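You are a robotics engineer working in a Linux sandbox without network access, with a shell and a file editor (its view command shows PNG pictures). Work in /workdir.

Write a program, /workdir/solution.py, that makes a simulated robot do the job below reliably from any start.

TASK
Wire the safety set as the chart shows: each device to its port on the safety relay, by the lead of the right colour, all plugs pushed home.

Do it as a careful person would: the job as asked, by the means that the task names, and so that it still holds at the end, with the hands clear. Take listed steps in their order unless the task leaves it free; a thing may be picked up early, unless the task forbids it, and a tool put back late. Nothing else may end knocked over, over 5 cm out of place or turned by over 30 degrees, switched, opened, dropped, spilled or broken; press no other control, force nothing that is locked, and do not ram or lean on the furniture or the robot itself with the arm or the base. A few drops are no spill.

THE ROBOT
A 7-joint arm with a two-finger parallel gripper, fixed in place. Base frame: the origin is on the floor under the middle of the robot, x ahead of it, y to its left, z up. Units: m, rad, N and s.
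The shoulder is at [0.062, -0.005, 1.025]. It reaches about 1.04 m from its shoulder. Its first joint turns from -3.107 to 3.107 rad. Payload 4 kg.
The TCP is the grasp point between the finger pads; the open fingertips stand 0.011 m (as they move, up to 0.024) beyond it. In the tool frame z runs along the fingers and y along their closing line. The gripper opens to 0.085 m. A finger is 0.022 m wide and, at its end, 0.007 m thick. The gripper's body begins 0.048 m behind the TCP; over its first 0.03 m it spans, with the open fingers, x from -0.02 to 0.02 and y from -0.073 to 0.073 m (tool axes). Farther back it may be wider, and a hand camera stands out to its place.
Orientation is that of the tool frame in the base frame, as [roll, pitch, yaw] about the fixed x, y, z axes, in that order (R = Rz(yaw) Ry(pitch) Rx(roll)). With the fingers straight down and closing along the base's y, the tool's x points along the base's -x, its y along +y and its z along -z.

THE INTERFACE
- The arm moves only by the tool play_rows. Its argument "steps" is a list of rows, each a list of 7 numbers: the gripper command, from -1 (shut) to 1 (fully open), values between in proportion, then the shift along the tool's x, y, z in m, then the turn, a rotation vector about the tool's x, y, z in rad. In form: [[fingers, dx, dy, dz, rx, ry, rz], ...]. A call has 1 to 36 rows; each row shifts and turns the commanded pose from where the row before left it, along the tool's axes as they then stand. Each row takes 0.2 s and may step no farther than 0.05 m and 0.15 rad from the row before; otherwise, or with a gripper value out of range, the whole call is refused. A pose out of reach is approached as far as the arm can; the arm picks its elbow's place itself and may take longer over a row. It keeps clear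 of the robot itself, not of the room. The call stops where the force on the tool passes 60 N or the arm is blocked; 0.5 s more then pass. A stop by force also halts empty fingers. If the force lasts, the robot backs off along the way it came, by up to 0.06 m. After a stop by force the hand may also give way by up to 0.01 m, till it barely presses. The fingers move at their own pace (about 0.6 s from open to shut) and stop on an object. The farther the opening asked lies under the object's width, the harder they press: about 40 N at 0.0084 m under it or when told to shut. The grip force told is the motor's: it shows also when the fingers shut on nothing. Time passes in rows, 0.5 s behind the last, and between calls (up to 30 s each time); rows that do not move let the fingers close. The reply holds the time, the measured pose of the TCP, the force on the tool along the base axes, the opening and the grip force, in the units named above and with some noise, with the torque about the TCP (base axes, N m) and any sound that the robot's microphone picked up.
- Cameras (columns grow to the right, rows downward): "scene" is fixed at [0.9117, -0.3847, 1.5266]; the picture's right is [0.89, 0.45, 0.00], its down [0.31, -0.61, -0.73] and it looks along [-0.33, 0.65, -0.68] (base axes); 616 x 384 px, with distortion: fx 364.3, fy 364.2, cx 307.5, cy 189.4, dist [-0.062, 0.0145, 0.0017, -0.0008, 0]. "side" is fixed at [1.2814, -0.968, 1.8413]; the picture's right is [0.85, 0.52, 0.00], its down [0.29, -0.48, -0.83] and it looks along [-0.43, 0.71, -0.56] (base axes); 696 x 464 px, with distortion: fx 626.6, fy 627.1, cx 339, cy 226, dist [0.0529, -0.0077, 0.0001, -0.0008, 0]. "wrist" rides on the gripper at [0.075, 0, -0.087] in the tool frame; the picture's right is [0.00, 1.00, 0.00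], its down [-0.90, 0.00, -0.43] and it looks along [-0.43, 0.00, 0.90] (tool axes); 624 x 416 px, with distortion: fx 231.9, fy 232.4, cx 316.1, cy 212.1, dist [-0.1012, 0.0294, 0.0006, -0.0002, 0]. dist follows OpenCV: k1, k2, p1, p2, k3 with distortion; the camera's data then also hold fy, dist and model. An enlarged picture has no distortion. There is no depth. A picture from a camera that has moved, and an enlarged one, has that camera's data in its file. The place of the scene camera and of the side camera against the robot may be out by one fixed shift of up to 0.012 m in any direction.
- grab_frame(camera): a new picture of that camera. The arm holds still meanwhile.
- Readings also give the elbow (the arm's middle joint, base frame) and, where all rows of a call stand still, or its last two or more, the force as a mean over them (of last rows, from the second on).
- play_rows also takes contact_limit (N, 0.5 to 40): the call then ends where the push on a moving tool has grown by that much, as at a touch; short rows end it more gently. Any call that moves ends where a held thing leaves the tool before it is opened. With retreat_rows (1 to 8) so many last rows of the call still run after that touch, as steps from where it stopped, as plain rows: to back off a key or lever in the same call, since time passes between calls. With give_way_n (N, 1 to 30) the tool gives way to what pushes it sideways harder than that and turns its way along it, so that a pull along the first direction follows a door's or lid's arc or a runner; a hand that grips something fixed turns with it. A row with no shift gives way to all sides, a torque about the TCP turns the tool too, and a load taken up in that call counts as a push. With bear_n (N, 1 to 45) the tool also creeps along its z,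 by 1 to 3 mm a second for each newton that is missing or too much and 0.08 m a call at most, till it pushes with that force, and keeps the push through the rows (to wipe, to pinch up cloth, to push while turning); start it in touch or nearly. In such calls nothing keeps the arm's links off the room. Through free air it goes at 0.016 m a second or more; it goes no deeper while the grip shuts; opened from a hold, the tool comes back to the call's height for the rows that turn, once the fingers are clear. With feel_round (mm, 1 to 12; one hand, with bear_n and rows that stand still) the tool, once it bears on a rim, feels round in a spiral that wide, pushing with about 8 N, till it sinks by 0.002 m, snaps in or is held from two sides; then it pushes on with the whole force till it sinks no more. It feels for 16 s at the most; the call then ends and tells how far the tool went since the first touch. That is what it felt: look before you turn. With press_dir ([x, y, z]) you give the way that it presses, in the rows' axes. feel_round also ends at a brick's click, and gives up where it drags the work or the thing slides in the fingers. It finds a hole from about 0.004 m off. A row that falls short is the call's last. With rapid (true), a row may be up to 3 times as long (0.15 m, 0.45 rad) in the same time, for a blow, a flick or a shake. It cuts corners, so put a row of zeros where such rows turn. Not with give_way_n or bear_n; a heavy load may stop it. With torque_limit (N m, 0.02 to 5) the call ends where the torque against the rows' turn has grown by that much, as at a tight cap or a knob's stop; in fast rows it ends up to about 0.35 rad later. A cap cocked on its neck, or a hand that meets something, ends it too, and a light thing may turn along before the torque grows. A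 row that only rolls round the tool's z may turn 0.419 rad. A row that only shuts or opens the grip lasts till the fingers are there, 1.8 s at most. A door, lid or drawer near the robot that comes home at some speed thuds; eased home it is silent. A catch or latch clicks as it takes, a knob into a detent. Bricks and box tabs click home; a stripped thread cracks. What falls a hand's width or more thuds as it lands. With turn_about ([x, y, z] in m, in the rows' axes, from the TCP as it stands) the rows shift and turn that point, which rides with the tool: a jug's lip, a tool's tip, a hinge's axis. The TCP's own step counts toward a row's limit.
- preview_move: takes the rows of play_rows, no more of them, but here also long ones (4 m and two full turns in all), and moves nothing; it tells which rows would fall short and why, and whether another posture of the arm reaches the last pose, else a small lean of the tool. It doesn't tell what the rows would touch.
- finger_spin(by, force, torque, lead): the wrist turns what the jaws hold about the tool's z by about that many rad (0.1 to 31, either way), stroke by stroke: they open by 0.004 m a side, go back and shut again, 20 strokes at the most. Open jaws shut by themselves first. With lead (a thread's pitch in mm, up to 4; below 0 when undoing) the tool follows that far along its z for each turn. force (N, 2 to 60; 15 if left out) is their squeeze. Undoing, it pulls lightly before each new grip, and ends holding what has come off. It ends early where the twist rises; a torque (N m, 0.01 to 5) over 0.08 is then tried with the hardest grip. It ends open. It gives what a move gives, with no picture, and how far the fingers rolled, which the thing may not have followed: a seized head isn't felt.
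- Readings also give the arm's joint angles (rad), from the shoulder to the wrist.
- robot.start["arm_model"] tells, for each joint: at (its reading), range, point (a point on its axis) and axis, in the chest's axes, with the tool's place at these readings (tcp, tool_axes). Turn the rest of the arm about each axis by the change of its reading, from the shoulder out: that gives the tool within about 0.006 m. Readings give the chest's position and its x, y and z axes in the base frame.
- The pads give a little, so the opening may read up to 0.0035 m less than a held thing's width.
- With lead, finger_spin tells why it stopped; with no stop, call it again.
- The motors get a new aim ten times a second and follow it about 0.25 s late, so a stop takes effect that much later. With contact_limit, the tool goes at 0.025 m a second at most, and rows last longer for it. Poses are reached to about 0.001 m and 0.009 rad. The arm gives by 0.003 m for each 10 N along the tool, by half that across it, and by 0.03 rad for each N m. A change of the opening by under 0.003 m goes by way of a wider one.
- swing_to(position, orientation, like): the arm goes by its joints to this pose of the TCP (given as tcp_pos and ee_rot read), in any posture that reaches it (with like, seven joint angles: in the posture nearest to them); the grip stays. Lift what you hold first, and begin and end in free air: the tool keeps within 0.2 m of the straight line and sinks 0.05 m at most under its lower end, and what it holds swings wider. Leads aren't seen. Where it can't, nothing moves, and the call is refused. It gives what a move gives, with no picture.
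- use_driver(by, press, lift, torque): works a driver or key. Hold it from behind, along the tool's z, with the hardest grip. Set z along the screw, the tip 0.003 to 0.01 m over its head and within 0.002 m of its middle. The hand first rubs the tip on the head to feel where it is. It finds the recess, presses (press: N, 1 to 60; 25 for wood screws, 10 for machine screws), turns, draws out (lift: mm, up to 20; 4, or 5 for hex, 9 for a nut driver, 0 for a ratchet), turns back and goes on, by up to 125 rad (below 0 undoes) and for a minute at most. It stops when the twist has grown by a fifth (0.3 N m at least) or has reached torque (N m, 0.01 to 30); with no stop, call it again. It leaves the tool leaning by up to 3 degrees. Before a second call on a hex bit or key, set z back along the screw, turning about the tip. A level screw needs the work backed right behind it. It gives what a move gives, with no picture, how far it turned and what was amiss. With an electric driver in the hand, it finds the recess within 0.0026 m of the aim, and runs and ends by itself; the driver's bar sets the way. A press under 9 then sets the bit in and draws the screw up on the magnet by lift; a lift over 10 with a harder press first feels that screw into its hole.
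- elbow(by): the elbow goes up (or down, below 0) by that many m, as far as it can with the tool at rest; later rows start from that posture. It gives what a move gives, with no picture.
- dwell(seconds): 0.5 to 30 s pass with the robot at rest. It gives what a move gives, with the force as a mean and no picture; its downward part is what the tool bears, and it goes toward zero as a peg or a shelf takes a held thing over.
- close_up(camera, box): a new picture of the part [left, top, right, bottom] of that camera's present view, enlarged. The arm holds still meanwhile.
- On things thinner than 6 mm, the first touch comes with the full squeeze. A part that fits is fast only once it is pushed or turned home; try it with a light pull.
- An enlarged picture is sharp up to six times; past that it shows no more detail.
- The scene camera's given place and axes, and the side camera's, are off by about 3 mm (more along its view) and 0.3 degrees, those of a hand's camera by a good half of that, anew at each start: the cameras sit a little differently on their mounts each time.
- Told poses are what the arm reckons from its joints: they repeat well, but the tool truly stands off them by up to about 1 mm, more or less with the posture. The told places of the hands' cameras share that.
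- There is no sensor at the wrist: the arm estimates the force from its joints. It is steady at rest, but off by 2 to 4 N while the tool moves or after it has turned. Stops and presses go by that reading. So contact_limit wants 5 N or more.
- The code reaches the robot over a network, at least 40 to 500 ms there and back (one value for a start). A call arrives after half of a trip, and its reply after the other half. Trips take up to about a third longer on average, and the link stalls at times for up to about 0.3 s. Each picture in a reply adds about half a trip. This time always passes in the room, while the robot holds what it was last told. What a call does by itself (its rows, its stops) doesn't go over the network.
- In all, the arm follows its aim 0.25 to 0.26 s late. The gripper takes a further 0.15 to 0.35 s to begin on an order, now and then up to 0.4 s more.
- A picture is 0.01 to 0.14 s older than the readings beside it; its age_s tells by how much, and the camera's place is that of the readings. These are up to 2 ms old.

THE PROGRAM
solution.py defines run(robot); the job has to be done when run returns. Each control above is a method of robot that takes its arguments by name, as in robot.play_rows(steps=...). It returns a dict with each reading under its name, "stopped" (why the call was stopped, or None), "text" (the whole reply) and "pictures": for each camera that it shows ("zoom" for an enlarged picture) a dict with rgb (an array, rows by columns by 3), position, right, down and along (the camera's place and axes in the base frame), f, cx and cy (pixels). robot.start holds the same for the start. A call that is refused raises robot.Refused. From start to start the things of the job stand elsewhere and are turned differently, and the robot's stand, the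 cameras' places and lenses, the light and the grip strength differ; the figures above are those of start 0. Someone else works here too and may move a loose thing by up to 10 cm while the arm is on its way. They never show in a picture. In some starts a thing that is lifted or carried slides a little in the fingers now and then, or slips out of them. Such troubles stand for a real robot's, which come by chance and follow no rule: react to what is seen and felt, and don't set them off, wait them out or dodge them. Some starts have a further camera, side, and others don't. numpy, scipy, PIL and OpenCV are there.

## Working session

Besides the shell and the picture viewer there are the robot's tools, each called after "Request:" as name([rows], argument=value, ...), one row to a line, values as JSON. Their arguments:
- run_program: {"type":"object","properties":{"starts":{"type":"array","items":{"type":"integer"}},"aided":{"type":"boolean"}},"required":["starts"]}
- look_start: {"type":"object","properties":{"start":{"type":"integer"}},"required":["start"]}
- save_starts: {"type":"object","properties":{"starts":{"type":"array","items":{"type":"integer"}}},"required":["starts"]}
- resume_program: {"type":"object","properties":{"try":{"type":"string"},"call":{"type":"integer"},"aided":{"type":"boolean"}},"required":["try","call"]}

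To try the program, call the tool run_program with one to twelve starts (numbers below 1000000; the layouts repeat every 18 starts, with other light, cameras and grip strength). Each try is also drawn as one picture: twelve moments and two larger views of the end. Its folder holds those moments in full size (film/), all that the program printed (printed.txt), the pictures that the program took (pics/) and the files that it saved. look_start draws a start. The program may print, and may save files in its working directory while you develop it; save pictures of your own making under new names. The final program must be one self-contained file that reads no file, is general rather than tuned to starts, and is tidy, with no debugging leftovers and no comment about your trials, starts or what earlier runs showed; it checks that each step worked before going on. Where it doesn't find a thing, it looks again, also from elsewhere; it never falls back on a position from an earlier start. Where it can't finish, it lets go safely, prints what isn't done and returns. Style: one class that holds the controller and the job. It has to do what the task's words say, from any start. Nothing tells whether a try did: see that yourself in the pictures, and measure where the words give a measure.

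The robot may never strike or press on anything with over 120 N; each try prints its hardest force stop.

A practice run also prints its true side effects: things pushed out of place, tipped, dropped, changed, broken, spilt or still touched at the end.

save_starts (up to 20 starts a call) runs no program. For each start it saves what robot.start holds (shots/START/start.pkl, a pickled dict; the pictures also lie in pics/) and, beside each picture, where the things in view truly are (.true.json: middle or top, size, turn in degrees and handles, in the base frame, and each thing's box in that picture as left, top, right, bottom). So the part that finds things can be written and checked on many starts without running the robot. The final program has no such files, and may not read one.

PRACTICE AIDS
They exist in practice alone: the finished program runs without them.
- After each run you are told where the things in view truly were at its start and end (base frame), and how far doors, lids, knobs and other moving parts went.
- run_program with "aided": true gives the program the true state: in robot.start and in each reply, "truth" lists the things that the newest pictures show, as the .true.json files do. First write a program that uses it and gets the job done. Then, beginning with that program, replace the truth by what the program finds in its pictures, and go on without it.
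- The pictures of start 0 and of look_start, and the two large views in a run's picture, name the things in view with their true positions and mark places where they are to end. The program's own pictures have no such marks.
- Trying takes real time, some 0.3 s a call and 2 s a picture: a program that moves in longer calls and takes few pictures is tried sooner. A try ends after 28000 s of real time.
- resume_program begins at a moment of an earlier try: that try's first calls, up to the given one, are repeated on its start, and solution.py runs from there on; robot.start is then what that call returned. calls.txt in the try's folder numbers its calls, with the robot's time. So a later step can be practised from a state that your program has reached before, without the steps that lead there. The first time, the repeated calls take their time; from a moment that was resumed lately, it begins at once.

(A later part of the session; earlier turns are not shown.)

```bash
cd /workdir && for s in 11 12 13 15; do echo "=== $s"; grep -v '^  \.' runs/020_start$s/log.txt | tail -n +8 | cut -c1-130 | sed 's/  */ /g'; done
```

```text
=== 11
 drift blue [-0.1 -0.1] 1.7000000000000028
pick blue [ 0.0397 0.4254 0.0078 -0.3716 0. ] 0.028 0.0 0.0
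 fit 21 [ 0.0392 0.4268 0.008 -0.3764 0.0144] 1.0
W 22 101.2 blue V2 [-0.129 0.226 0.135] [0.086 0.423 0.008 7.958] [ -0.127 0.219 0.008 -100.042]
W 23 104.5 blue V2 [-0.129 0.226 0.135] [0.086 0.423 0.008 7.958] [ -0.127 0.219 0.008 -100.042]
W 24 107.9 blue V2 [-0.129 0.226 0.135] [0.086 0.423 0.008 7.958] [ -0.126 0.218 0.008 -100.042]
W 25 111.2 blue V2 [-0.129 0.226 0.135] [0.086 0.423 0.008 7.958] [ -0.126 0.218 0.008 -100.042]
 drift red [0.2 0.1] 1.7999999999999972
pick red [ 0.099 0.3261 0.0021 -2.7516 0. ] 0.028 0.0 0.0
W 29 137.9 red V0 [-0.056 0.326 0.134] [ 0.034 0.373 0.008 44.958] [ 0.1 0.306 0.008 34.958]
W 30 141.2 red V0 [-0.056 0.326 0.133] [ 0.034 0.373 0.008 44.958] [ 0.1 0.306 0.008 34.958]
W 31 144.6 red V0 [-0.056 0.326 0.134] [ 0.034 0.373 0.008 44.958] [ 0.1 0.306 0.008 34.958]
W 32 147.9 red V0 [-0.056 0.326 0.134] [ 0.034 0.373 0.008 44.958] [ 0.1 0.306 0.008 34.958]
 drift green [-0.5 -0.3] 1.6999999999999886
pick green [-0.1638 -0.5024 0.0021 -3.1005 0. ] 0.028 0.0 0.0
W 36 182.3 green V1 [-0.201 -0.505 0.135] [ -0.126 -0.412 0.008 -122.042] [ -0.084 -0.521 0.011 154.958]
W 37 185.6 green V1 [-0.201 -0.505 0.134] [ -0.126 -0.412 0.008 -122.042] [ -0.084 -0.521 0.011 154.958]
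W 38 188.9 green V1 [-0.201 -0.505 0.134] [ -0.126 -0.412 0.008 -122.042] [ -0.084 -0.521 0.011 154.958]
W 39 192.3 green V1 [-0.201 -0.505 0.134] [ -0.126 -0.412 0.008 -122.042] [ -0.084 -0.521 0.011 154.958]
 drift yellow [0. 0.] 1.8000000000000114
pick yellow [ 0.1488 -0.3852 0.0078 -0.2816 0. ] 0.028 0.3 0.12
 fit 42 [ 0.1465 -0.3838 0.0079 -0.2595 0.0176] 1.0
W 43 221.7 yellow V2 [-0.13 -0.185 0.137] [ 0.015 -0.331 0.008 -26.042] [-0.124 -0.182 0.008 97.958]
W 44 225.0 yellow V2 [-0.13 -0.185 0.137] [ 0.015 -0.331 0.008 -26.042] [-0.124 -0.182 0.008 97.958]
W 45 228.4 yellow V2 [-0.13 -0.185 0.137] [ 0.015 -0.331 0.008 -26.042] [-0.124 -0.182 0.008 97.958]
W 46 231.7 yellow V2 [-0.13 -0.185 0.137] [ 0.015 -0.331 0.008 -26.042] [-0.124 -0.182 0.008 97.958]
pick orange [-0.1824 -0.1506 0.0078 -1.8316 0. ] 0.028 0.0 0.0
 fit 48 [-0.1812 -0.1468 0.008 -1.797 0.0161] 1.0
W 49 268.6 lay -0.21 1 [-0.04 -0.21 0.056] [-0.119 0.101 0.008 79.958] [ -0.034 -0.21 0.039 -174.042]
W 50 272.0 lay -0.21 1 [-0.04 -0.21 0.056] [-0.119 0.101 0.008 80.958] [ -0.034 -0.21 0.039 -174.042]
W 51 275.3 lay -0.21 1 [-0.04 -0.21 0.056] [-0.119 0.101 0.008 80.958] [ -0.034 -0.21 0.039 -174.042]
W 52 297.1 lay 0.142 -1 [-0.04 0.143 0.055] [ -0.106 -0.176 0.008 102.958] [ -0.034 0.143 0.039 -174.042]
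W 53 300.4 lay 0.142 -1 [-0.04 0.143 0.055] [ -0.106 -0.176 0.008 102.958] [ -0.034 0.143 0.039 -175.042]
W 54 303.7 lay 0.142 -1 [-0.04 0.143 0.055] [ -0.106 -0.176 0.008 102.958] [ -0.034 0.143 0.039 -175.042]
W 55 325.6 lay -0.142 1 [-0.04 -0.141 0.055] [ -0.106 0.172 0.008 102.958] [ -0.034 -0.141 0.038 -159.042]
W 56 328.9 lay -0.142 1 [-0.04 -0.141 0.055] [ -0.104 0.173 0.008 119.958] [ -0.034 -0.141 0.039 -159.042]
W 57 332.2 lay -0.142 1 [-0.04 -0.141 0.055] [ -0.104 0.173 0.008 119.958] [ -0.034 -0.141 0.039 -159.042]
W 58 354.0 lay 0.072 -1 [-0.041 0.072 0.055] [-0.108 -0.262 0.011 93.958] [ -0.035 0.072 0.039 -160.042]
W 59 357.3 lay 0.072 -1 [-0.041 0.072 0.055] [-0.108 -0.262 0.011 93.958] [ -0.035 0.072 0.039 -160.042]
W 60 360.6 lay 0.072 -1 [-0.041 0.072 0.055] [-0.108 -0.262 0.011 93.958] [ -0.035 0.072 0.039 -160.042]
=== 12
 drift blue [0. 0.] 1.5999999999999943
pick blue [-0.0172 0.4078 0.0078 0.1484 0. ] 0.028 0.1 0.0
 fit 21 [-0.0201 0.4067 0.0082 0.1556 0.0232] 1.0
W 22 99.6 blue V2 [-0.131 0.207 0.135] [ 0.023 0.347 0.008 -10.928] [ -0.124 0.2 0.008 -76.928]
W 23 102.8 blue V2 [-0.131 0.207 0.134] [ 0.034 0.345 0.008 -4.928] [ -0.119 0.196 0.008 -75.928]
W 24 106.0 blue V2 [-0.131 0.207 0.134] [0.042 0.341 0.008 2.072] [ -0.119 0.196 0.008 -75.928]
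W 25 109.2 blue V2 [-0.131 0.207 0.134] [ 0.045 0.344 0.008 -0.928] [ -0.119 0.195 0.008 -76.928]
 drift red [-0. -0.] 1.7999999999999972
pick red [-0.0223 0.2872 0.0021 4.8164 0. ] 0.028 0.0 0.0
W 29 133.7 red V0 [-0.172 0.288 0.135] [-0.014 0.334 0.008 -2.928] [0.009 0.271 0.008 7.072]
W 30 136.9 red V0 [-0.172 0.288 0.135] [-0.014 0.334 0.008 -2.928] [0.009 0.271 0.008 7.072]
W 31 140.1 red V0 [-0.172 0.288 0.135] [-0.014 0.334 0.008 -2.928] [0.009 0.271 0.008 7.072]
W 32 143.3 red V0 [-0.172 0.288 0.135] [-0.014 0.334 0.008 -2.928] [0.009 0.271 0.008 7.072]
 drift green [0.1 0.2] 1.6999999999999886
pick green [-0.0303 -0.5361 0.0021 3.1151 0. ] 0.028 0.0 0.0
W 36 174.3 green V1 [-0.18 -0.539 0.134] [ -0.039 -0.458 0.008 -133.928] [ -0.034 -0.552 0.008 144.072]
W 37 177.6 green V1 [-0.18 -0.539 0.134] [ -0.017 -0.436 0.008 -129.928] [ -0.009 -0.54 0.008 140.072]
W 38 180.8 green V1 [-0.18 -0.539 0.134] [ -0.003 -0.427 0.008 -131.928] [ 0.003 -0.537 0.008 138.072]
W 39 183.9 green V1 [-0.18 -0.539 0.134] [ -0.003 -0.427 0.008 -131.928] [ 0.003 -0.537 0.008 138.072]
 drift yellow [-0.2 -0. ] 1.5
pick yellow [ 0.0796 -0.4132 0.0078 -0.2016 0. ] 0.028 0.0 0.0
 fit 42 [ 0.0774 -0.4128 0.0079 -0.1657 0.027 ] 1.0
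W 43 211.4 yellow V2 [-0.13 -0.213 0.136] [ 0.026 -0.332 0.008 -15.928] [ -0.132 -0.211 0.008 113.072]
W 44 214.6 yellow V2 [-0.13 -0.213 0.136] [ 0.03 -0.329 0.008 -10.928] [ -0.132 -0.21 0.008 115.072]
W 45 217.8 yellow V2 [-0.13 -0.213 0.136] [ 0.03 -0.329 0.008 -10.928] [ -0.132 -0.21 0.008 115.072]
W 46 221.0 yellow V2 [-0.13 -0.213 0.136] [ 0.03 -0.329 0.008 -10.928] [ -0.132 -0.21 0.008 115.072]
pick orange [-0.0667 0.2212 0.0078 1.3684 0. ] 0.028 0.0 0.0
 fit 48 [-0.0775 0.2221 0.0076 1.5071 0.0313] 0.9506172839506173
W 49 261.5 lay -0.21 1 [-0.04 -0.21 0.055] [ -0.035 -0.21 0.038 177.072] [ -0.087 0.102 0.008 -111.928]
W 50 264.7 lay -0.21 1 [-0.04 -0.21 0.055] [ -0.035 -0.21 0.038 177.072] [ -0.087 0.102 0.008 -111.928]
W 51 267.9 lay -0.21 1 [-0.04 -0.21 0.055] [ -0.035 -0.21 0.038 177.072] [ -0.087 0.102 0.008 -111.928]
W 52 289.4 lay 0.142 -1 [-0.04 0.143 0.055] [ -0.036 0.143 0.038 176.072] [ -0.108 -0.188 0.015 -59.928]
W 53 292.6 lay 0.142 -1 [-0.04 0.143 0.055] [ -0.036 0.143 0.038 176.072] [ -0.108 -0.188 0.015 -59.928]
W 54 295.8 lay 0.142 -1 [-0.04 0.143 0.055] [ -0.036 0.143 0.038 176.072] [ -0.108 -0.188 0.015 -59.928]
W 55 317.2 lay -0.142 1 [-0.041 -0.143 0.055] [ -0.035 -0.142 0.038 176.072] [ -0.111 0.2 0.01 -98.928]
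W 56 320.4 lay -0.142 1 [-0.041 -0.143 0.055] [ -0.035 -0.142 0.038 176.072] [ -0.111 0.2 0.01 -98.928]
W 57 323.6 lay -0.142 1 [-0.041 -0.143 0.055] [ -0.035 -0.142 0.038 176.072] [ -0.111 0.2 0.01 -98.928]
W 58 345.0 lay 0.072 -1 [-0.04 0.072 0.054] [ -0.035 0.072 0.038 176.072] [ -0.139 -0.241 0.008 -83.928]
W 59 348.2 lay 0.072 -1 [-0.04 0.072 0.054] [ -0.035 0.072 0.038 176.072] [ -0.139 -0.241 0.008 -83.928]
W 60 351.4 lay 0.072 -1 [-0.04 0.072 0.054] [ -0.035 0.072 0.038 176.072] [ -0.139 -0.241 0.008 -83.928]
=== 13
 drift blue [-0.2 -0.1] 1.5999999999999943
pick blue [0.0378 0.4176 0.0021 2.9531 0. ] 0.028 0.0 0.0
W 22 110.4 blue V2 [-0.131 0.219 0.136] [ -0.003 0.344 0.008 -123.007] [ -0.003 0.281 0.008 -159.007]
W 23 113.6 blue V2 [-0.131 0.22 0.136] [ -0.003 0.344 0.008 -123.007] [ -0.003 0.281 0.008 -159.007]
W 24 116.9 blue V2 [-0.131 0.22 0.136] [ -0.003 0.344 0.008 -123.007] [ -0.003 0.281 0.008 -159.007]
W 25 120.1 blue V2 [-0.131 0.22 0.136] [ -0.003 0.344 0.008 -123.007] [ -0.003 0.281 0.008 -159.007]
 drift red [-0.4 -0.1] 1.7000000000000028
pick red [-0.0684 0.288 0.0021 -2.7322 0. ] 0.024 0.0 0.0
W 29 146.3 red V0 [-0.2 0.288 0.133] [-0.097 0.323 0.008 18.993] [-0.056 0.273 0.008 19.993]
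W 30 149.5 red V0 [-0.2 0.288 0.133] [-0.097 0.323 0.008 18.993] [-0.056 0.273 0.008 19.993]
W 31 152.7 red V0 [-0.2 0.288 0.133] [-0.097 0.323 0.008 18.993] [-0.056 0.273 0.008 19.993]
W 32 155.9 red V0 [-0.2 0.288 0.133] [-0.097 0.323 0.008 18.993] [-0.056 0.273 0.008 19.993]
 drift green [-0.8 -0.7] 1.5
pick green [-0.1078 -0.5646 0.0021 -2.8708 0. ] 0.028 0.0 0.0
W 36 188.7 green V1 [-0.199 -0.566 0.135] [ -0.051 -0.536 0.01 -151.007] [ -0.077 -0.582 0.008 153.993]
W 37 191.9 green V1 [-0.199 -0.566 0.134] [ -0.051 -0.536 0.01 -151.007] [ -0.077 -0.582 0.008 153.993]
W 38 195.1 green V1 [-0.199 -0.566 0.134] [ -0.051 -0.536 0.01 -151.007] [ -0.077 -0.582 0.008 153.993]
W 39 198.2 green V1 [-0.199 -0.566 0.134] [ -0.051 -0.536 0.01 -151.007] [ -0.077 -0.582 0.008 153.993]
 drift yellow [0.3 0.2] 1.5
pick yellow [ 0.1512 -0.4026 0.0078 -0.3716 0. ] 0.028 0.1 0.0
 fit 42 [ 0.1493 -0.4008 0.0075 -0.3777 0.0219] 1.0
W 43 226.7 yellow V2 [-0.131 -0.2 0.134] [ 0.008 -0.363 0.008 -32.007] [-0.131 -0.197 0.008 96.993]
W 44 229.9 yellow V2 [-0.131 -0.2 0.133] [ 0.008 -0.363 0.008 -32.007] [-0.131 -0.197 0.008 96.993]
W 45 233.3 yellow V2 [-0.131 -0.201 0.133] [ 0.008 -0.363 0.008 -32.007] [-0.131 -0.197 0.008 96.993]
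W 46 236.4 yellow V2 [-0.131 -0.2 0.133] [ 0.008 -0.363 0.008 -32.007] [-0.131 -0.197 0.008 96.993]
pick orange [-0.2288 0.1592 0.0078 1.8884 0. ] 0.028 0.0 0.0
 fit 48 [-0.228 0.1587 0.0079 1.9036 0.0222] 1.0
W 49 279.6 lay -0.21 1 [-0.04 -0.209 0.055] [ -0.035 -0.209 0.038 177.993] [ -0.076 0.103 0.008 -120.007]
W 50 282.7 lay -0.21 1 [-0.04 -0.209 0.055] [ -0.035 -0.209 0.038 177.993] [ -0.076 0.103 0.008 -120.007]
W 51 285.9 lay -0.21 1 [-0.04 -0.209 0.055] [ -0.035 -0.209 0.038 177.993] [ -0.076 0.103 0.008 -120.007]
W 52 307.3 lay 0.142 -1 [-0.04 0.142 0.055] [ -0.035 0.143 0.038 177.993] [ -0.105 -0.172 0.008 -100.007]
W 53 310.5 lay 0.142 -1 [-0.04 0.142 0.055] [ -0.036 0.142 0.038 177.993] [ -0.105 -0.173 0.008 -141.007]
W 54 313.6 lay 0.142 -1 [-0.04 0.142 0.055] [ -0.036 0.142 0.038 177.993] [ -0.105 -0.173 0.008 -141.007]
W 55 335.0 lay -0.142 1 [-0.04 -0.143 0.055] [ -0.035 -0.143 0.038 176.993] [ -0.094 0.177 0.008 -113.007]
W 56 338.1 lay -0.142 1 [-0.04 -0.143 0.055] [ -0.035 -0.143 0.038 176.993] [ -0.095 0.178 0.008 -114.007]
W 57 341.3 lay -0.142 1 [-0.04 -0.143 0.055] [ -0.035 -0.143 0.038 177.993] [ -0.095 0.178 0.008 -114.007]
W 58 362.8 lay 0.072 -1 [-0.04 0.072 0.055] [ -0.035 0.072 0.038 177.993] [ -0.121 -0.241 0.008 132.993]
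W 59 366.0 lay 0.072 -1 [-0.04 0.072 0.055] [ -0.036 0.073 0.038 177.993] [ -0.121 -0.241 0.008 -144.007]
W 60 369.1 lay 0.072 -1 [-0.04 0.072 0.055] [ -0.036 0.073 0.038 177.993] [ -0.121 -0.241 0.008 -144.007]
=== 15
 drift blue [ 0. -0.1] 1.9000000000000057
pick blue [-0.0299 0.4661 0.0021 2.4411 0. ] 0.028 0.0 0.0
W 22 106.2 blue V1 [-0.176 0.467 0.134] [ -0.014 0.439 0.008 -34.999] [-0.046 0.428 0.008 5.001]
W 23 109.7 blue V1 [-0.176 0.467 0.134] [ -0.014 0.439 0.008 -34.999] [-0.046 0.428 0.008 5.001]
W 24 113.2 blue V1 [-0.176 0.467 0.134] [ -0.014 0.439 0.008 -34.999] [-0.046 0.428 0.008 5.001]
W 25 116.7 blue V1 [-0.176 0.467 0.134] [ -0.014 0.439 0.008 -34.999] [-0.046 0.428 0.008 5.001]
 drift red [-0.2 0. ] 1.8999999999999915
pick red [ 0.14 0.2877 0.0078 -0.1716 0. ] 0.028 0.1 0.0
 fit 28 [ 0.1393 0.2881 0.0062 -0.1801 0.1413] 0.9135802469135802
W 29 140.9 red V2 [0.123 0.28 0.193] [ 0.181 0.332 0.008 -24.999] [ 0.138 0.264 0.008 -35.999]
W 30 144.5 red V2 [0.123 0.279 0.193] [ 0.199 0.321 0.008 -29.999] [ 0.157 0.255 0.008 -36.999]
W 31 148.0 red V2 [0.123 0.279 0.193] [ 0.213 0.305 0.008 -27.999] [ 0.17 0.241 0.008 -36.999]
W 32 151.5 red V2 [0.123 0.279 0.193] [ 0.23 0.293 0.008 -28.999] [ 0.183 0.228 0.008 -37.999]
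 drift green [-0.1 0.1] 2.0
pick green [-0.1281 -0.4813 0.0021 2.7087 0. ] 0.028 0.0 0.0
 drift yellow [0. 0.] 1.9000000000000057
pick yellow [ 0.0947 -0.37 0.0021 0.512 0. ] 0.028 0.6 0.0
W 38 197.5 yellow V1 [-0.07 -0.381 0.137] [ 0.059 -0.368 0.008 -128.999] [ 0.027 -0.329 0.008 -134.999]
W 39 201.0 yellow V1 [-0.07 -0.381 0.136] [ 0.059 -0.368 0.008 -128.999] [ 0.027 -0.329 0.008 -134.999]
W 40 204.5 yellow V1 [-0.07 -0.381 0.136] [ 0.059 -0.368 0.008 -128.999] [ 0.027 -0.329 0.008 -134.999]
W 41 208.1 yellow V1 [-0.07 -0.381 0.136] [ 0.059 -0.368 0.008 -128.999] [ 0.027 -0.329 0.008 -134.999]
pick orange [-0.0713 -0.2579 0.0078 -1.4216 0. ] 0.028 0.0 0.0
 fit 43 [-0.0705 -0.2584 0.0077 -1.4374 0.0182] 1.0
W 44 244.1 lay -0.21 1 [-0.04 -0.21 0.056] [-0.117 0.105 0.008 80.001] [ -0.034 -0.209 0.038 -174.999]
W 45 247.7 lay -0.21 1 [-0.04 -0.21 0.056] [-0.116 0.105 0.008 80.001] [ -0.034 -0.209 0.038 -174.999]
W 46 251.2 lay -0.21 1 [-0.04 -0.21 0.056] [-0.116 0.105 0.008 80.001] [ -0.034 -0.209 0.038 -173.999]
W 47 273.5 lay 0.142 -1 [-0.039 0.142 0.055] [ -0.121 -0.176 0.008 101.001] [ -0.034 0.142 0.038 -173.999]
W 48 277.0 lay 0.142 -1 [-0.039 0.142 0.055] [ -0.121 -0.176 0.008 101.001] [ -0.034 0.142 0.038 -173.999]
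W 49 280.5 lay 0.142 -1 [-0.039 0.142 0.055] [ -0.121 -0.176 0.008 101.001] [ -0.034 0.142 0.038 -173.999]
W 50 302.7 lay -0.142 1 [-0.04 -0.142 0.055] [-0.112 0.17 0.008 76.001] [ -0.034 -0.142 0.037 -174.999]
W 51 306.3 lay -0.142 1 [-0.04 -0.142 0.055] [-0.112 0.17 0.008 76.001] [ -0.034 -0.142 0.037 -174.999]
W 52 309.8 lay -0.142 1 [-0.04 -0.142 0.055] [-0.112 0.17 0.008 76.001] [ -0.034 -0.142 0.037 -174.999]
W 53 332.1 lay 0.072 -1 [-0.041 0.072 0.055] [-0.071 -0.262 0.008 97.001] [ -0.034 0.072 0.038 -173.999]
W 54 335.8 lay 0.072 -1 [-0.041 0.072 0.055] [ -0.073 -0.262 0.009 102.001] [ -0.034 0.072 0.038 -173.999]
W 55 339.3 lay 0.072 -1 [-0.041 0.072 0.055] [ -0.073 -0.262 0.01 100.001] [ -0.034 0.072 0.038 -173.999]
```

```bash
cd /workdir && cat src/62_find.py src/64_grip.py
```

```text
    # ------------------------------------------------------------ finding the rack

    def find_rack(self):
        """Puts the working frame on the rack."""
        top = USUAL_BENCH_HEIGHT + RACK_TOP
        shoulder = self.shoulder()
        seen = [relay_outline(self.view(p, name), top) for name, p in self.start["pictures"].items()]
        bearings = [self.bearing(outline[0]) for outline in seen if outline] + [0.0, 0.8, -0.8]
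        position, axes = self.tool()
        self.play([(position + max(0.0, top + 0.28 - position[2]) * UP, axes)])
        self.flip_wrist(bearings[0])
        for bearing in bearings:
            self.go(self.pose(shoulder * [1, 1, 0] + 0.40 * heading(bearing) + (top + 0.28) * UP, bearing))
            outline = relay_outline(self.look(), top)
            if outline and self.frame_from_relay(outline) and self.frame_from_sockets([(0.0, 0.0, 0.42)], False):
                return
            self.slide([0, 0, top + 0.28 - self.origin[2] - self.tool()[0][2]])
            self.shift_frame(-self.origin @ self.axes, -np.arctan2(self.axes[1, 0], self.axes[0, 0]))
        raise RuntimeError("the safety relay was not found")

    def frame_from_relay(self, outline):
        """Looks down on the relay, whose known length tells its height."""
        middle, _, along = outline
        facing = along + np.pi / 2 if abs(wrap(along + np.pi / 2 - self.bearing(middle))) < np.pi / 2 else along - np.pi / 2
        self.go(self.pose(middle + 0.02 * heading(facing) + 0.26 * UP, facing))
        view = self.look()
        outline = relay_outline(view, middle[2])
        if not outline:
            return False
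        middle, length, along = outline
        middle = view["eye"] + (middle - view["eye"]) * RELAY_LENGTH / length
        facing += wrap(2 * (along + np.pi / 2 - facing)) / 2
        self.shift_frame(middle - RELAY_DEPTH / 2 * heading(facing) - RACK_TOP * UP, facing)
        return True

    def frame_from_sockets(self, outlooks, height_known):
        """Refines the frame on the sockets as seen from each (y, yaw, tilt), and keeps the pictures."""
        views = [(y, self.look_at_face(y, yaw, tilt)) for y, yaw, tilt in outlooks]
        sightings = [(view, at, find_socket(view, at, 0.014)) for y, view in views for at in PORT_Y + DEVICE_Y if abs(at - y) < 0.1]
        sightings = [sighting for sighting in sightings if sighting[2] is not None]
        if len(sightings) < 2 * len(outlooks) + 1:
            return False
        shift, turn, mount_shift, misses = fit_rack(sightings, height_known)
        self.log('rack', len(sightings), np.round(shift * 1000, 1), round(turn, 4), 'mount', np.round(mount_shift * 1000, 1), np.round(misses * 1000, 1))  # DEV
        if np.median(misses) > 0.0015:
            return False
        self.shift_frame(shift, turn)
        self.mount_error += mount_shift
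        self.face_views = {y: dict(view, eye=(view["eye"] + view["tool_axes"] @ mount_shift - shift) @ turn_z(turn), axes=view["axes"] @ turn_z(turn))
                           for (y, view), (_, _, tilt) in zip(views, outlooks) if tilt}
        return True

    def look_at_face(self, y, yaw=0.0, tilt=0.42):
        """A picture of the sockets round y."""
        self.go(self.pose([-0.03, y, 0.14] if tilt else [-0.05, y, 0.11], yaw, tilt), still=2)
        return self.look_closely([[0, y + dy, SOCKET_Z + dz] for dy in (-0.115, 0.115) for dz in (-0.03, 0.03)])

    def feel_bench(self):
        """Touches a bare spot of the bench, and puts the frame at its height."""
        clutter = np.maximum.reduce(list(self.look_over([-0.12, 0.0]).values()))
        room = cv2.distanceTransform(1 - clutter, cv2.DIST_L2, 5)
        spots = [self.pose([x, y, FINGERTIP], 0.0) for x in np.arange(-0.06, -0.2, -0.02) for y in np.arange(-0.14, 0.15, 0.02)]
        spot = max(filter(self.reaches, spots), key=lambda spot: min(map_at(room, spot), 40))
        self.opening = 0.0
        self.travel(spot + [0, 0, 0.014, 0, 0, 0])
        if self.slide([0, 0, -0.028], step=0.0015, contact_limit=6):
            raise RuntimeError("the bench was not felt")
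        self.log('touch', self.tool()[0][2] - FINGERTIP)  # DEV
        self.shift_frame((self.tool()[0][2] - FINGERTIP) * UP)
        self.slide([0, 0, 0.11 - FINGERTIP])

    def calibrate(self):
        """Settles the frame and the hand camera's place by touch and by views from several sides."""
        self.feel_bench()
        self.opening = FULL_OPENING
        outlooks = ((0.0, 0.0, 0.0), (0.03, -1.1, 0.0), (0.16, 0.0, 0.42), (0.0, 0.0, 0.42), (-0.20, 0.0, 0.42), (-0.03, 1.1, 0.0))
        if not any(self.frame_from_sockets(outlooks, True) for _ in range(2)):
            raise RuntimeError("the sockets were not found")

    def find_wiring(self):
        """Reads the chart: (colour, port's y, device's y) for each lead."""
        for y, z in ((0.0, 0.36), (-0.15, 0.38), (0.15, 0.38)):
            self.travel(self.pose([0.05, y, z], 0.0, 0.65))
            pose, fit = find_chart(self.look())
            if fit > 0.5:
                view = self.look_closely(on_chart(pose, np.array([-0.22, 0.2] * 2), np.repeat([0.0, 0.24], 2)))
                self.chart = find_chart(view, pose)[0]
                wires = read_chart(view, self.chart, self.face_views)
                self.log('chart', pose, fit, self.chart, wires)  # DEV
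                if wires:
                    return wires
        raise RuntimeError("the chart could not be read")

    # ------------------------------------------------------------ finding and gripping a lead

    def solids(self):
        """The corners of everything that stands on the bench."""
        plugs = [(BOOT_END - NUT_END, 0, y - NUT_RADIUS, y + NUT_RADIUS, SOCKET_Z + NUT_RADIUS) for y in self.seated]
        return [box_corners(box) for box in (*RACK_BOXES, *plugs)] + ([] if self.chart is None else [chart_corners(self.chart)])

    def look_over(self, spot):
        """Maps of the leads from above a spot of the bench, or from as near to it as the arm reaches."""
        yaw, foot = self.bearing(spot), np.array([*spot[:2], SAFE_Z])
        for back in np.arange(0.0, 0.6, 0.02):
            tilt = max(0.0, np.arctan2(back, 0.38) - 0.2)
            pose = self.pose(foot - (back - 0.075 * np.cos(tilt) - 0.087 * np.sin(tilt)) * heading(yaw), yaw, tilt)
            if self.reaches(pose):
                break
        self.travel(pose)
        return self.survey()

    def survey(self):
        """Maps of the leads from where the hand is; those of the leads close by are kept."""
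        view = self.look()
        maps = lead_maps(view, self.solids())
        for colour, lead_map in maps.items():
            if lead_map.sum() > 400 and (colour not in self.maps or np.linalg.norm(middle_of(lead_map) - view["eye"][:2]) < 0.35):
                self.maps[colour], self.last_seen[colour] = lead_map, middle_of(lead_map)
        return maps

    def drift(self, maps, colour):
        """Takes a second look from the same place: the new maps, and the lead's speed (x, y) if it is sliding."""
        then = self.reading["t"]
        self.reading = self.robot.dwell(seconds=0.5)
        later = self.survey()
        speed = (middle_of(later[colour] if later[colour].any() else maps[colour]) - middle_of(maps[colour])) / (self.reading["t"] - then)
        self.log('  drift', colour, np.round(speed * 1000, 1), self.reading["t"] - then)  # DEV
        return later, speed * (np.linalg.norm(speed) > 0.002)

    def grip_pose(self, grip):
        """The tool pose that takes the grip's part with the fingertips just above the bench."""
        part = grip.part
        pose = self.pose(part[:3], part[3], grip.tilt) + [0, 0, 0, 0, *grip.roll * heading(part[3] + np.pi / 2)[:2]]
        axes = tool_axes(*pose[3:])
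        overhang = np.abs(axes[2, :2]) @ [PAD_HALF_WIDTH, grip.opening / 2 + FINGER_THICKNESS]
        pose[:3] -= max(HOLD_DEPTH, FINGERTIP + (0.95 * part[2] - overhang) / axes[2, 2]) * axes[:, 2]
        return pose

    def fits(self, grip, heights):
        """Whether the arm reaches the grip, with the hand clear of all that stands on the bench on its way down."""
        pose, hand = self.grip_pose(grip), hand_points(grip.opening)
        if not self.reaches(pose):
            return False
        way = np.linspace(pose, self.leaned(pose + [0, 0, SAFE_Z - pose[2], 0, 0, 0]), 9)[:5]
        return all(np.all(points[:, 2] > map_at(heights, points) - 0.002) for points in (at[:3] + hand @ tool_axes(*at[3:]).T for at in way))

    def best_grip(self, options, margins):
        """The cheapest of the (cost, grip) options that fits and hasn't failed twice; or None."""
        for margin in margins:
            heights = height_map(self.solids(), margin)
            for _, grip in sorted(options, key=lambda option: option[0]):
                if sum(np.linalg.norm(grip.part[:2] - bad) < 0.012 for bad in self.bad_grips) < 2 and self.fits(grip, heights):
                    return grip
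        return None

    def plug_grip(self, maps, colour):
        """A grip that holds a plug ready for its socket: upright, roomy and near the robot if it can be."""
        others, options = clutter_map(maps[other] for other in maps if other != colour), []
        for plug in find_plugs(maps[colour]):
            width = bare_width(maps[colour], others, plug)
            opening = min(PLUG_OPENING, width - 2 * FINGER_THICKNESS - 0.002)
            cost = 0.2 * np.linalg.norm(plug[:2] - self.shoulder()[:2]) - 5 * min(width, 0.06)
            options += [(cost + tilt + 2 * abs(roll), Grip(plug, opening, tilt, roll)) for tilt in (0.0, 0.1, 0.2, 0.3, 0.4) for roll in (0.0, 0.12, -0.12)
                        if opening > 0.020 and tilt + abs(roll) < 0.45]
        return self.best_grip(options, [0.007])

    def cable_grip(self, maps, colour):
        """A grip on the cable: upright, roomy and somewhat off its middle if it can be."""
        others, options = clutter_map(maps[other] for other in maps if other != colour), []
        plugs = find_plugs(maps[colour])
        for stretch in find_cable(maps[colour]):
            width = bare_width(maps[colour], others, stretch)
            opening = min(PLUG_OPENING, width - 2 * FINGER_THICKNESS - 0.006)
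            from_plug = min((np.linalg.norm(plug[:2] - stretch[:2]) for plug in plugs), default=0.12)
            options += [(abs(from_plug - 0.12) - 2 * min(width, 0.06) + 0.3 * abs(tilt) + 0.2 * abs(skew),
                         Grip(stretch + [0, 0, 0, turn + skew, 0], opening, tilt, 0.0))
                        for tilt in (0.0, 0.15, -0.15, 0.3, 0.45, 0.6, 0.8) for turn in (0.0, np.pi) for skew in (0.0, 0.35, -0.35)
                        if opening > 0.014 + 0.01 * abs(skew) and from_plug > 0.045]
        return self.best_grip(options, [0.018, 0.007])

    def pick(self, colour, grip):
        """Checks a planned grip from close by and takes it; returns whether the fingers hold the part."""
        part, is_plug = grip.part, grip.part[2] > CABLE_RADIUS
        self.log('pick', colour, *grip)  # DEV
        self.opening = grip.opening
        self.bad_grips.append(part[:2])
        if not self.travel(self.grip_pose(grip) + [0, 0, 0.04, 0, 0, 0]):
            return False
        view = self.look_closely(part[:3] + 0.045 * np.array([heading(angle) for angle in range(6)]))
        found = (find_plugs if is_plug else find_cable)(lead_maps(view, self.solids())[colour])
        seen = min(found, key=lambda seen: np.linalg.norm(seen[:2] - part[:2]), default=None)
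        if seen is None or np.linalg.norm(seen[:2] - part[:2]) > (0.012 if is_plug else 0.02):
            self.log('  not there', self.dumps, seen)  # DEV
            return False
        if is_plug:
            seen, fit = fit_plug(view, colour, seen, np.array([0.005, 0.005, 0.005, 0.1, 0.1]))
            self.log('  fit', self.dumps, seen, fit)  # DEV
            if fit < 0.5 or abs(wrap(seen[3] - part[3])) > 0.4:
                return False
            seen = np.array([*(seen[:2] - 0.0005 * heading(seen[3])[:2]), max(seen[2] - 0.001, PLUG_Z), *seen[3:]])
        else:
            seen[3] = part[3] + np.clip(wrap(2 * (seen[3] - part[3])) / 2, -0.05, 0.05)
        pose = self.grip_pose(grip._replace(part=seen))
        self.hold = (np.linalg.norm(pose[:3] - seen[:3]), grip.tilt)
        if self.go(pose + [0, 0, 0.018, 0, 0, 0]) and self.go(pose, step=0.005, contact_limit=10):
            self.set_fingers(0.0)
            if self.holds(is_plug):
                self.bad_grips.pop()
                return True
        self.log('  missed')  # DEV
        self.set_fingers(grip.opening)
        self.slide([0, 0, 0.05])
        return False

    def holds(self, plug=True):
        low, high = (0.0125, 0.018) if plug else (0.0012, 0.007)
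        return low < self.reading["finger_gap"] < high
```

```bash
cd /workdir && cat src/66_wire.py src/90_dev.py src/95_job.py; cat /tmp/src_ctx3/95_job.py
```

```text
    # ------------------------------------------------------------ laying a lead out

    def lift_clear(self):
        """Lifts the held lead straight up till it hangs free, and carries it round the rack's end to the front."""
        here = self.present_pose()
        x, y = here[:2] - max(0.0, np.linalg.norm(here[:2] - self.shoulder()[:2]) - 0.78) * heading(self.bearing(here))[:2]
        way = [here + [0, 0, max(0.0, SAFE_Z - here[2]), 0, 0, 0], np.array([x, y, HANG_Z, *here[3:]])]
        if x > -0.05:
            y = y if x < -0.02 else max(y, 0.33) if y > 0 else min(y, -0.40)
            way += [np.array([x, y, HANG_Z, *here[3:]]), np.array([LANDING_X, y, HANG_Z, *here[3:]])]
        return self.go(*way, gently=True)

    def lay_out(self, start, yaw, drop, end):
        """Lets the lead's end down beside start and draws it towards yaw, so that it trails and can't roll that way.

        The lead hangs by drop from the fingers, which finish in the pose end.
        """
        way = [self.pose([*start + drop * along * heading(yaw)[:2], drop * height], yaw, self.hold[1]) for along, height in LAYING_PATH]
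        return (self.go(way[0] + [0, 0, HANG_Z - way[0][2], 0, 0, 0], way[0], step=0.045, gently=True, still=3)
                and self.go(*way[1:], end, step=0.025, gently=True))

    def put_down(self, side):
        """Lays a held plug down before the rack, pointing to that side, and opens the fingers."""
        x, y, z = self.tool()[0]
        if self.reading["finger_gap"] > 0.001 and self.go(self.pose([min(x, -0.05), y, max(z, LOW_Z)], self.present_pose()[3]), step=0.015):
            self.go(self.pose([LANDING_X, y + side * 0.04, LOW_Z], side * np.pi / 2), step=0.015)
            self.slide([0, 0, 0.034 - self.tool()[0][2]], step=0.005, contact_limit=8)
        self.set_fingers(PLUG_OPENING)

    # ------------------------------------------------------------ plugging in

    def plug_pose(self, place):
        """The tool pose that holds the plug at a place, level and pointing at the rack."""
        depth, tilt = self.hold
        return self.pose(place - depth * heading(0.0, tilt - np.pi / 2), 0.0, tilt)

    def sight_socket(self, colour, y):
        """The pose of the plug in the fingers (None if it isn't made out) and the place of the socket, from one picture."""
        (position, axes), (depth, tilt) = self.tool(), self.hold
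        guess = np.array([*position + depth * axes[:, 2], self.present_pose()[3], np.arcsin(-axes[2, 0]) - tilt])
        view = self.look_closely([guess[:3] + [-0.035, 0, 0], guess[:3] + [0.062, 0, 0]])
        plug, fit = None, 0.55
        for shift in (0.0, 0.004, -0.004, 0.008, -0.008, 0.012):
            found = fit_plug(view, colour, guess + [shift, 0, 0, 0, 0], np.array([0.01, 0.003, 0.008, 0.03, 0.15]), held=True)
            plug, fit = max((plug, fit), found, key=lambda option: option[1])
            if fit > 0.9:
                break
        socket, pixel = np.array([0.0, y, SOCKET_Z]), find_socket(view, y, 0.004)
        if pixel is not None:
            socket = (socket + on_plane(view, pixel, socket, heading(0))) / 2
        self.log('  held', self.dumps, None if plug is None else np.round((plug - guess) * 1000, 1), round(fit, 2), 'socket', pixel is not None and np.round((socket - [0, y, SOCKET_Z]) * 2000, 1))  # DEV
        return plug, socket

    def plug_in(self, colour, y):
        """Pushes the held plug home in the socket at y and lets go of it; returns False if it is still to be let go."""
        for dither in (0.0, 0.001, -0.001):
            self.go(self.plug_pose([-PIN_END - 0.016, y, SOCKET_Z]), step=0.015)
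            plug, socket = self.sight_socket(colour, y) if self.holds() else (None, None)
            if plug is None:
                return False
            position, axes = self.tool()
            level = Rotation.from_euler("zy", [-plug[3], plug[4]]).as_matrix()
            home = socket + [-NUT_END, 0, dither] + level @ (position - plug[:3]), level @ axes
            hand = home[0] + hand_points(2 * PLUG_RADIUS) @ home[1].T
            if abs(plug[4]) > 0.3 or np.any(hand[:, 2] < map_at(height_map(self.solids(), 0.002), hand)):
                return False
            for _ in range(2):
                self.play([(home[0] - [PIN_END - NUT_END + 0.004, 0, 0], home[1])])
            self.slide([PIN_END - NUT_END + 0.010, 0, 0], step=0.002, contact_limit=22)
            short = home[0][0] - self.tool()[0][0]
            self.log('  push', colour, y, 'short', round(short * 1000, 1), 'snap' in self.reading["text"])  # DEV
            if short < 0.0025 and self.holds():
                self.set_fingers(SOCKET_OPENING)
                self.slide([0, 0, LOW_Z - self.tool()[0][2]], step=0.01)
                self.inspect(self.look_closely([[-0.06, y, SOCKET_Z], [0.015, y, SOCKET_Z]]), colour, y)
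                return True
            self.slide([short - 0.02, 0, 0], step=0.004)
        return False

    def inspect(self, view, colour, y):
        """Notes how far the plug of that colour stands out of the socket at y, or that it isn't there."""
        home = np.array([-NUT_END, y, SOCKET_Z, 0.0, 0.0])
        plug, fit = max((fit_plug(view, colour, home - [out, 0, 0, 0, 0], np.array([0.01, 0.002, 0.0005, 0.05, 0.03]), held=True)
                         for out in (0.0, 0.006)), key=lambda found: found[1])
        self.log('  inspect', self.dumps, colour, y, np.round((plug - home) * 1000, 1), round(fit, 2))  # DEV
        self.seated.pop(y, None)
        if fit > 0.5:
            self.seated[y] = home[0] - plug[0]

    def pull_out(self, y):
        """Takes hold of the plug in the socket at y and draws it out."""
        pose = self.pose([-NUT_END - self.seated[y], y, SOCKET_Z + HOLD_DEPTH], 0.0)
        self.opening = SOCKET_OPENING
        if self.travel(pose + [0, 0, 0.03, 0, 0, 0]) and self.go(pose, step=0.005, contact_limit=10):
            self.set_fingers(0.0)
            if self.holds():
                del self.seated[y]
                return self.slide([-0.025, 0, 0], step=0.004)
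        self.set_fingers(SOCKET_OPENING)
        return False

    # ------------------------------------------------------------ the job

    def connect_first(self, colour, port, device, holding=False):
        """Plugs one end of a loose lead in, with the other laid out beyond the second socket."""
        side = np.sign(device - port)
        if not holding:
            self.front = self.look_over([-0.12, 0.0])
        ways = [(x, y + sign * LAID_LENGTH, y, sign) for x in LANDING_X + np.arange(-0.03, 0.031, 0.01) for y, sign in ((port, side), (device, -side))]
        *landing, y, sign = ways[self.best_landing(self.front, colour, np.array(ways)[:, :2])]
        self.log('first', colour, np.round(landing, 3), y)  # DEV
        grip = holding or self.find_grip(colour, by_cable=True)
        if not holding and not (grip and self.pick(colour, *grip)):
            return
        if self.holds():
            self.last_seen[colour] = np.array(landing)
            if not (self.lay_out(np.array(landing), y) and self.plug_in(colour, y)):
                self.put_down(-sign)
        else:
            spots = np.array([(LANDING_X, y) for y in np.arange(-0.44, 0.41, 0.02) if abs(y) > 0.15])
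            self.last_seen[colour] = spots[self.best_landing(self.front, colour, spots)]
            self.log('forward', self.last_seen[colour])  # DEV
            self.bring_forward(self.last_seen[colour])

    def connect_second(self, colour, first, second):
        """Plugs in the free end of a lead that is in the socket at first; returns False if there is no hold on it."""
        self.log('second', colour, second)  # DEV
        grip = self.find_grip(colour, by_cable=False)
        if grip and self.pick(colour, *grip):
            here = self.present_pose()
            if not (self.go(np.array([*here[:2], LOW_Z, *here[3:]]), self.pose([-0.06, second, LOW_Z], 0.0), step=0.015)
                    and self.plug_in(colour, second)):
                self.put_down(np.sign(second - first))
        return bool(grip)

    def is_home(self, y):
        return self.seated.get(y, 1.0) < 0.002

    def connect(self, colour, port, device):
        """Works on one lead till both its plugs are home, or the tries are used up."""
        for _ in range(DEV_TRIES):
            filled = [y for y in (port, device) if y in self.seated]
            loose = [y for y in filled if not self.is_home(y)]
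            if loose:
                if self.pull_out(loose[0]) and not self.plug_in(colour, loose[0]):
                    self.put_down(np.sign(2 * loose[0] - port - device))
            elif not filled:
                self.connect_first(colour, port, device)
            elif len(filled) == 1 and not self.connect_second(colour, filled[0], device if filled == [port] else port):
                if self.pull_out(filled[0]):
                    self.connect_first(colour, port, device, holding=True)


    dumps = 0
    def dump(self, view, tag=''):
        import pickle
        self.dumps += 1
        v = dict(view, rgb=np.clip(view['rgb'] * 240, 0, 255).astype(np.uint8), origin=self.origin, frame=self.axes, shoulder=self.shoulder(), t=self.reading['t'], seated=dict(self.seated), chart=self.chart)
        v['rgb'] = cv2.imencode('.png', v['rgb'])[1]
        pickle.dump(v, open(f'v{self.dumps:03d}.pkl', 'wb'))

    def trace(self, aim=None):
        import pickle
        L = self.reading
        if L['t'] > DEV_LIMIT: raise KeyboardInterrupt('dev limit')
        p, R = self.tool()
        extra = [l[:170] for l in L['text'].split('\n') if l.split(':')[0] not in ('t', 'truth', 'tcp_pos', 'ee_rot', 'force', 'ft_torque', 'finger_gap', 'grip_force', 'joint angles', 'elbow', 'chest position', 'chest axes', "joints allow a turn about the tool's z of", 'mean force')]
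        self.log('  .', self.dumps, L['t'], np.round(p, 4), 'err', None if aim is None else np.round(1000 * (p - aim), 1), 'ang', np.round(self.present_pose()[3:], 3), 'F', np.round(np.array(L['force']) @ self.axes, 1), 'gap', L['finger_gap'], 'J', np.round(L['joint angles'], 1), *extra)
        with open('states.pkl', 'ab') as f:
            pickle.dump((L['t'], {k: v for k, v in self.__dict__.items() if k not in ('robot', 'start', 'lens', 'reading', 'face_views', 'front', 'maps')}), f)
        if not hasattr(self, 'saved'):
            self.saved = True
            pickle.dump(dict(self.start), open('start.pkl', 'wb'))

    def log(self, *a):
        np.set_printoptions(precision=4, suppress=True, linewidth=250)
        with open('log.txt', 'a') as f: print(*a, file=f)

    def watch(self, colour, camera='scene', tag=''):
        reply = self.robot.grab_frame(camera=camera)
        self.view(reply['pictures'][camera], camera)
        T = reply.get('truth') or []
        T = T['things'] if isinstance(T, dict) else T
        self.log('W', self.dumps, self.reading['t'], tag, np.round(self.tool()[0], 3), *[np.round([*(np.array(t['centre']) - self.origin) @ self.axes, (t['yaw'] + 90 - np.degrees(np.arctan2(self.axes[1, 0], self.axes[0, 0])) + 180) % 360 - 180], 3) for t in T if t['name'] == colour + ' plug'])

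    def run(self):
        self.find_rack()
        self.calibrate()
        wires = self.find_wiring()
        self.opening = PLUG_OPENING
        for spot in SEARCH_SPOTS[:3]:
            self.look_over(spot)
        def watch(c, n, tag):
            for _ in range(n):
                self.watch(c, tag=tag); self.reading = self.robot.dwell(seconds=2.5)
            self.watch(c, tag=tag)
        k = int(round(abs(self.origin[0] * 7919 + self.origin[1] * 104729) * 10))
        for i, c in enumerate(['blue', 'red', 'green', 'yellow']):
            variant = (i + k) % 3
            maps = self.look_over(self.last_seen[c])
            maps, speed = self.drift(maps, c)
            grip = self.plug_grip(maps, c) if variant == 2 else None
            grip = grip or self.cable_grip(maps, c)
            if not grip or not self.pick(c, grip): continue
            here = self.present_pose()
            side = np.sign(here[1])
            if variant == 0:
                self.go(here + [0, 0, 0.01, 0, 0, 0], here + [max(-0.15, -0.2 - here[0]), 0, 0.01, 0, 0, 0], step=0.02)
            elif variant == 1:
                self.go(here + [0, 0, 0.28, 0, 0, 0], gently=True)
                self.go(here + [max(-0.15, -0.2 - here[0]), 0, 0.01, 0, 0, 0], gently=True, step=0.025)
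            else:
                self.go(here + [0, 0, 0.06, 0, 0, 0], self.pose([-0.13, here[1] - side * 0.15, 0.08], -side * np.pi / 2), self.pose([-0.13, here[1] - side * 0.2, 0.035], -side * np.pi / 2), step=0.02)
            self.set_fingers(PLUG_OPENING); self.slide([0, 0, 0.1])
            watch(c, 3, f'{c} V{variant}')
        # lay-out trials with orange
        c = 'orange'
        maps = self.look_over(self.last_seen[c])
        grip = self.plug_grip(maps, c)
        if grip and self.pick(c, grip):
            for y, side in ((-0.21, 1), (0.142, -1), (-0.142, 1), (0.072, -1)):
                self.lift_clear()
                start = np.array([LANDING_X, y + side * LEAD_DROP])
                self.lay_out(start, -side * np.pi / 2, LEAD_DROP, self.plug_pose([-0.06, y, 0.078]))
                self.go(self.plug_pose([-0.04, y, 0.038]), step=0.015)
                watch(c, 2, f'lay {y} {side}')


def run(robot):
    try:
        Wiring(robot).run()
    except KeyboardInterrupt:
        print("dev limit")
    def inspect_all(self, wires):
        self.travel(self.pose([-0.03, 0.0, 0.2], 0.0))
        self.opening = FULL_OPENING
        for middle in (0.0, 0.177, -0.21):
            view = self.look_at_face(middle)
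            for colour, *sockets in wires:
                for y in sockets:
                    if abs(y - middle) < 0.08:
                        self.inspect(view, colour, y)

    def run(self):
        self.find_rack()
        self.calibrate()
        wires = self.find_wiring()
        self.log('frame', self.origin, np.degrees(np.arctan2(self.axes[1, 0], self.axes[0, 0])), self.shoulder(), 'dumps', self.dumps)
        self.opening = PLUG_OPENING
        for spot in SEARCH_SPOTS[:3]:
            self.look_over(spot)
        for d in (0.70, 0.71, 0.72, 0.725, 0.73, 0.735):  # DEV
            P = self.pose([*(self.shoulder()[:2] + d * heading(-0.6)[:2]), 0.024], 0.0)  # DEV
            p, R = self.tool()  # DEV
            r = self.robot.preview_move(steps=[[0, *((P[:3] - p) @ R).tolist(), *Rotation.from_matrix(R.T @ tool_axes(*P[3:])).as_rotvec().tolist()]])  # DEV
            self.log('reach', d, r['text'][:300])  # DEV
        wires.sort(key=lambda wire: (abs(self.last_seen.get(wire[0], [0, 0])[1]) > 0.2, abs(wire[2])))
        for wire in wires:
            self.connect(*wire)
        self.inspect_all(wires)
        self.look_over([-0.1, 0])
        print({y: round(d * 1000, 1) for y, d in self.seated.items()})


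def run(robot):
    Wiring(robot).run()
```

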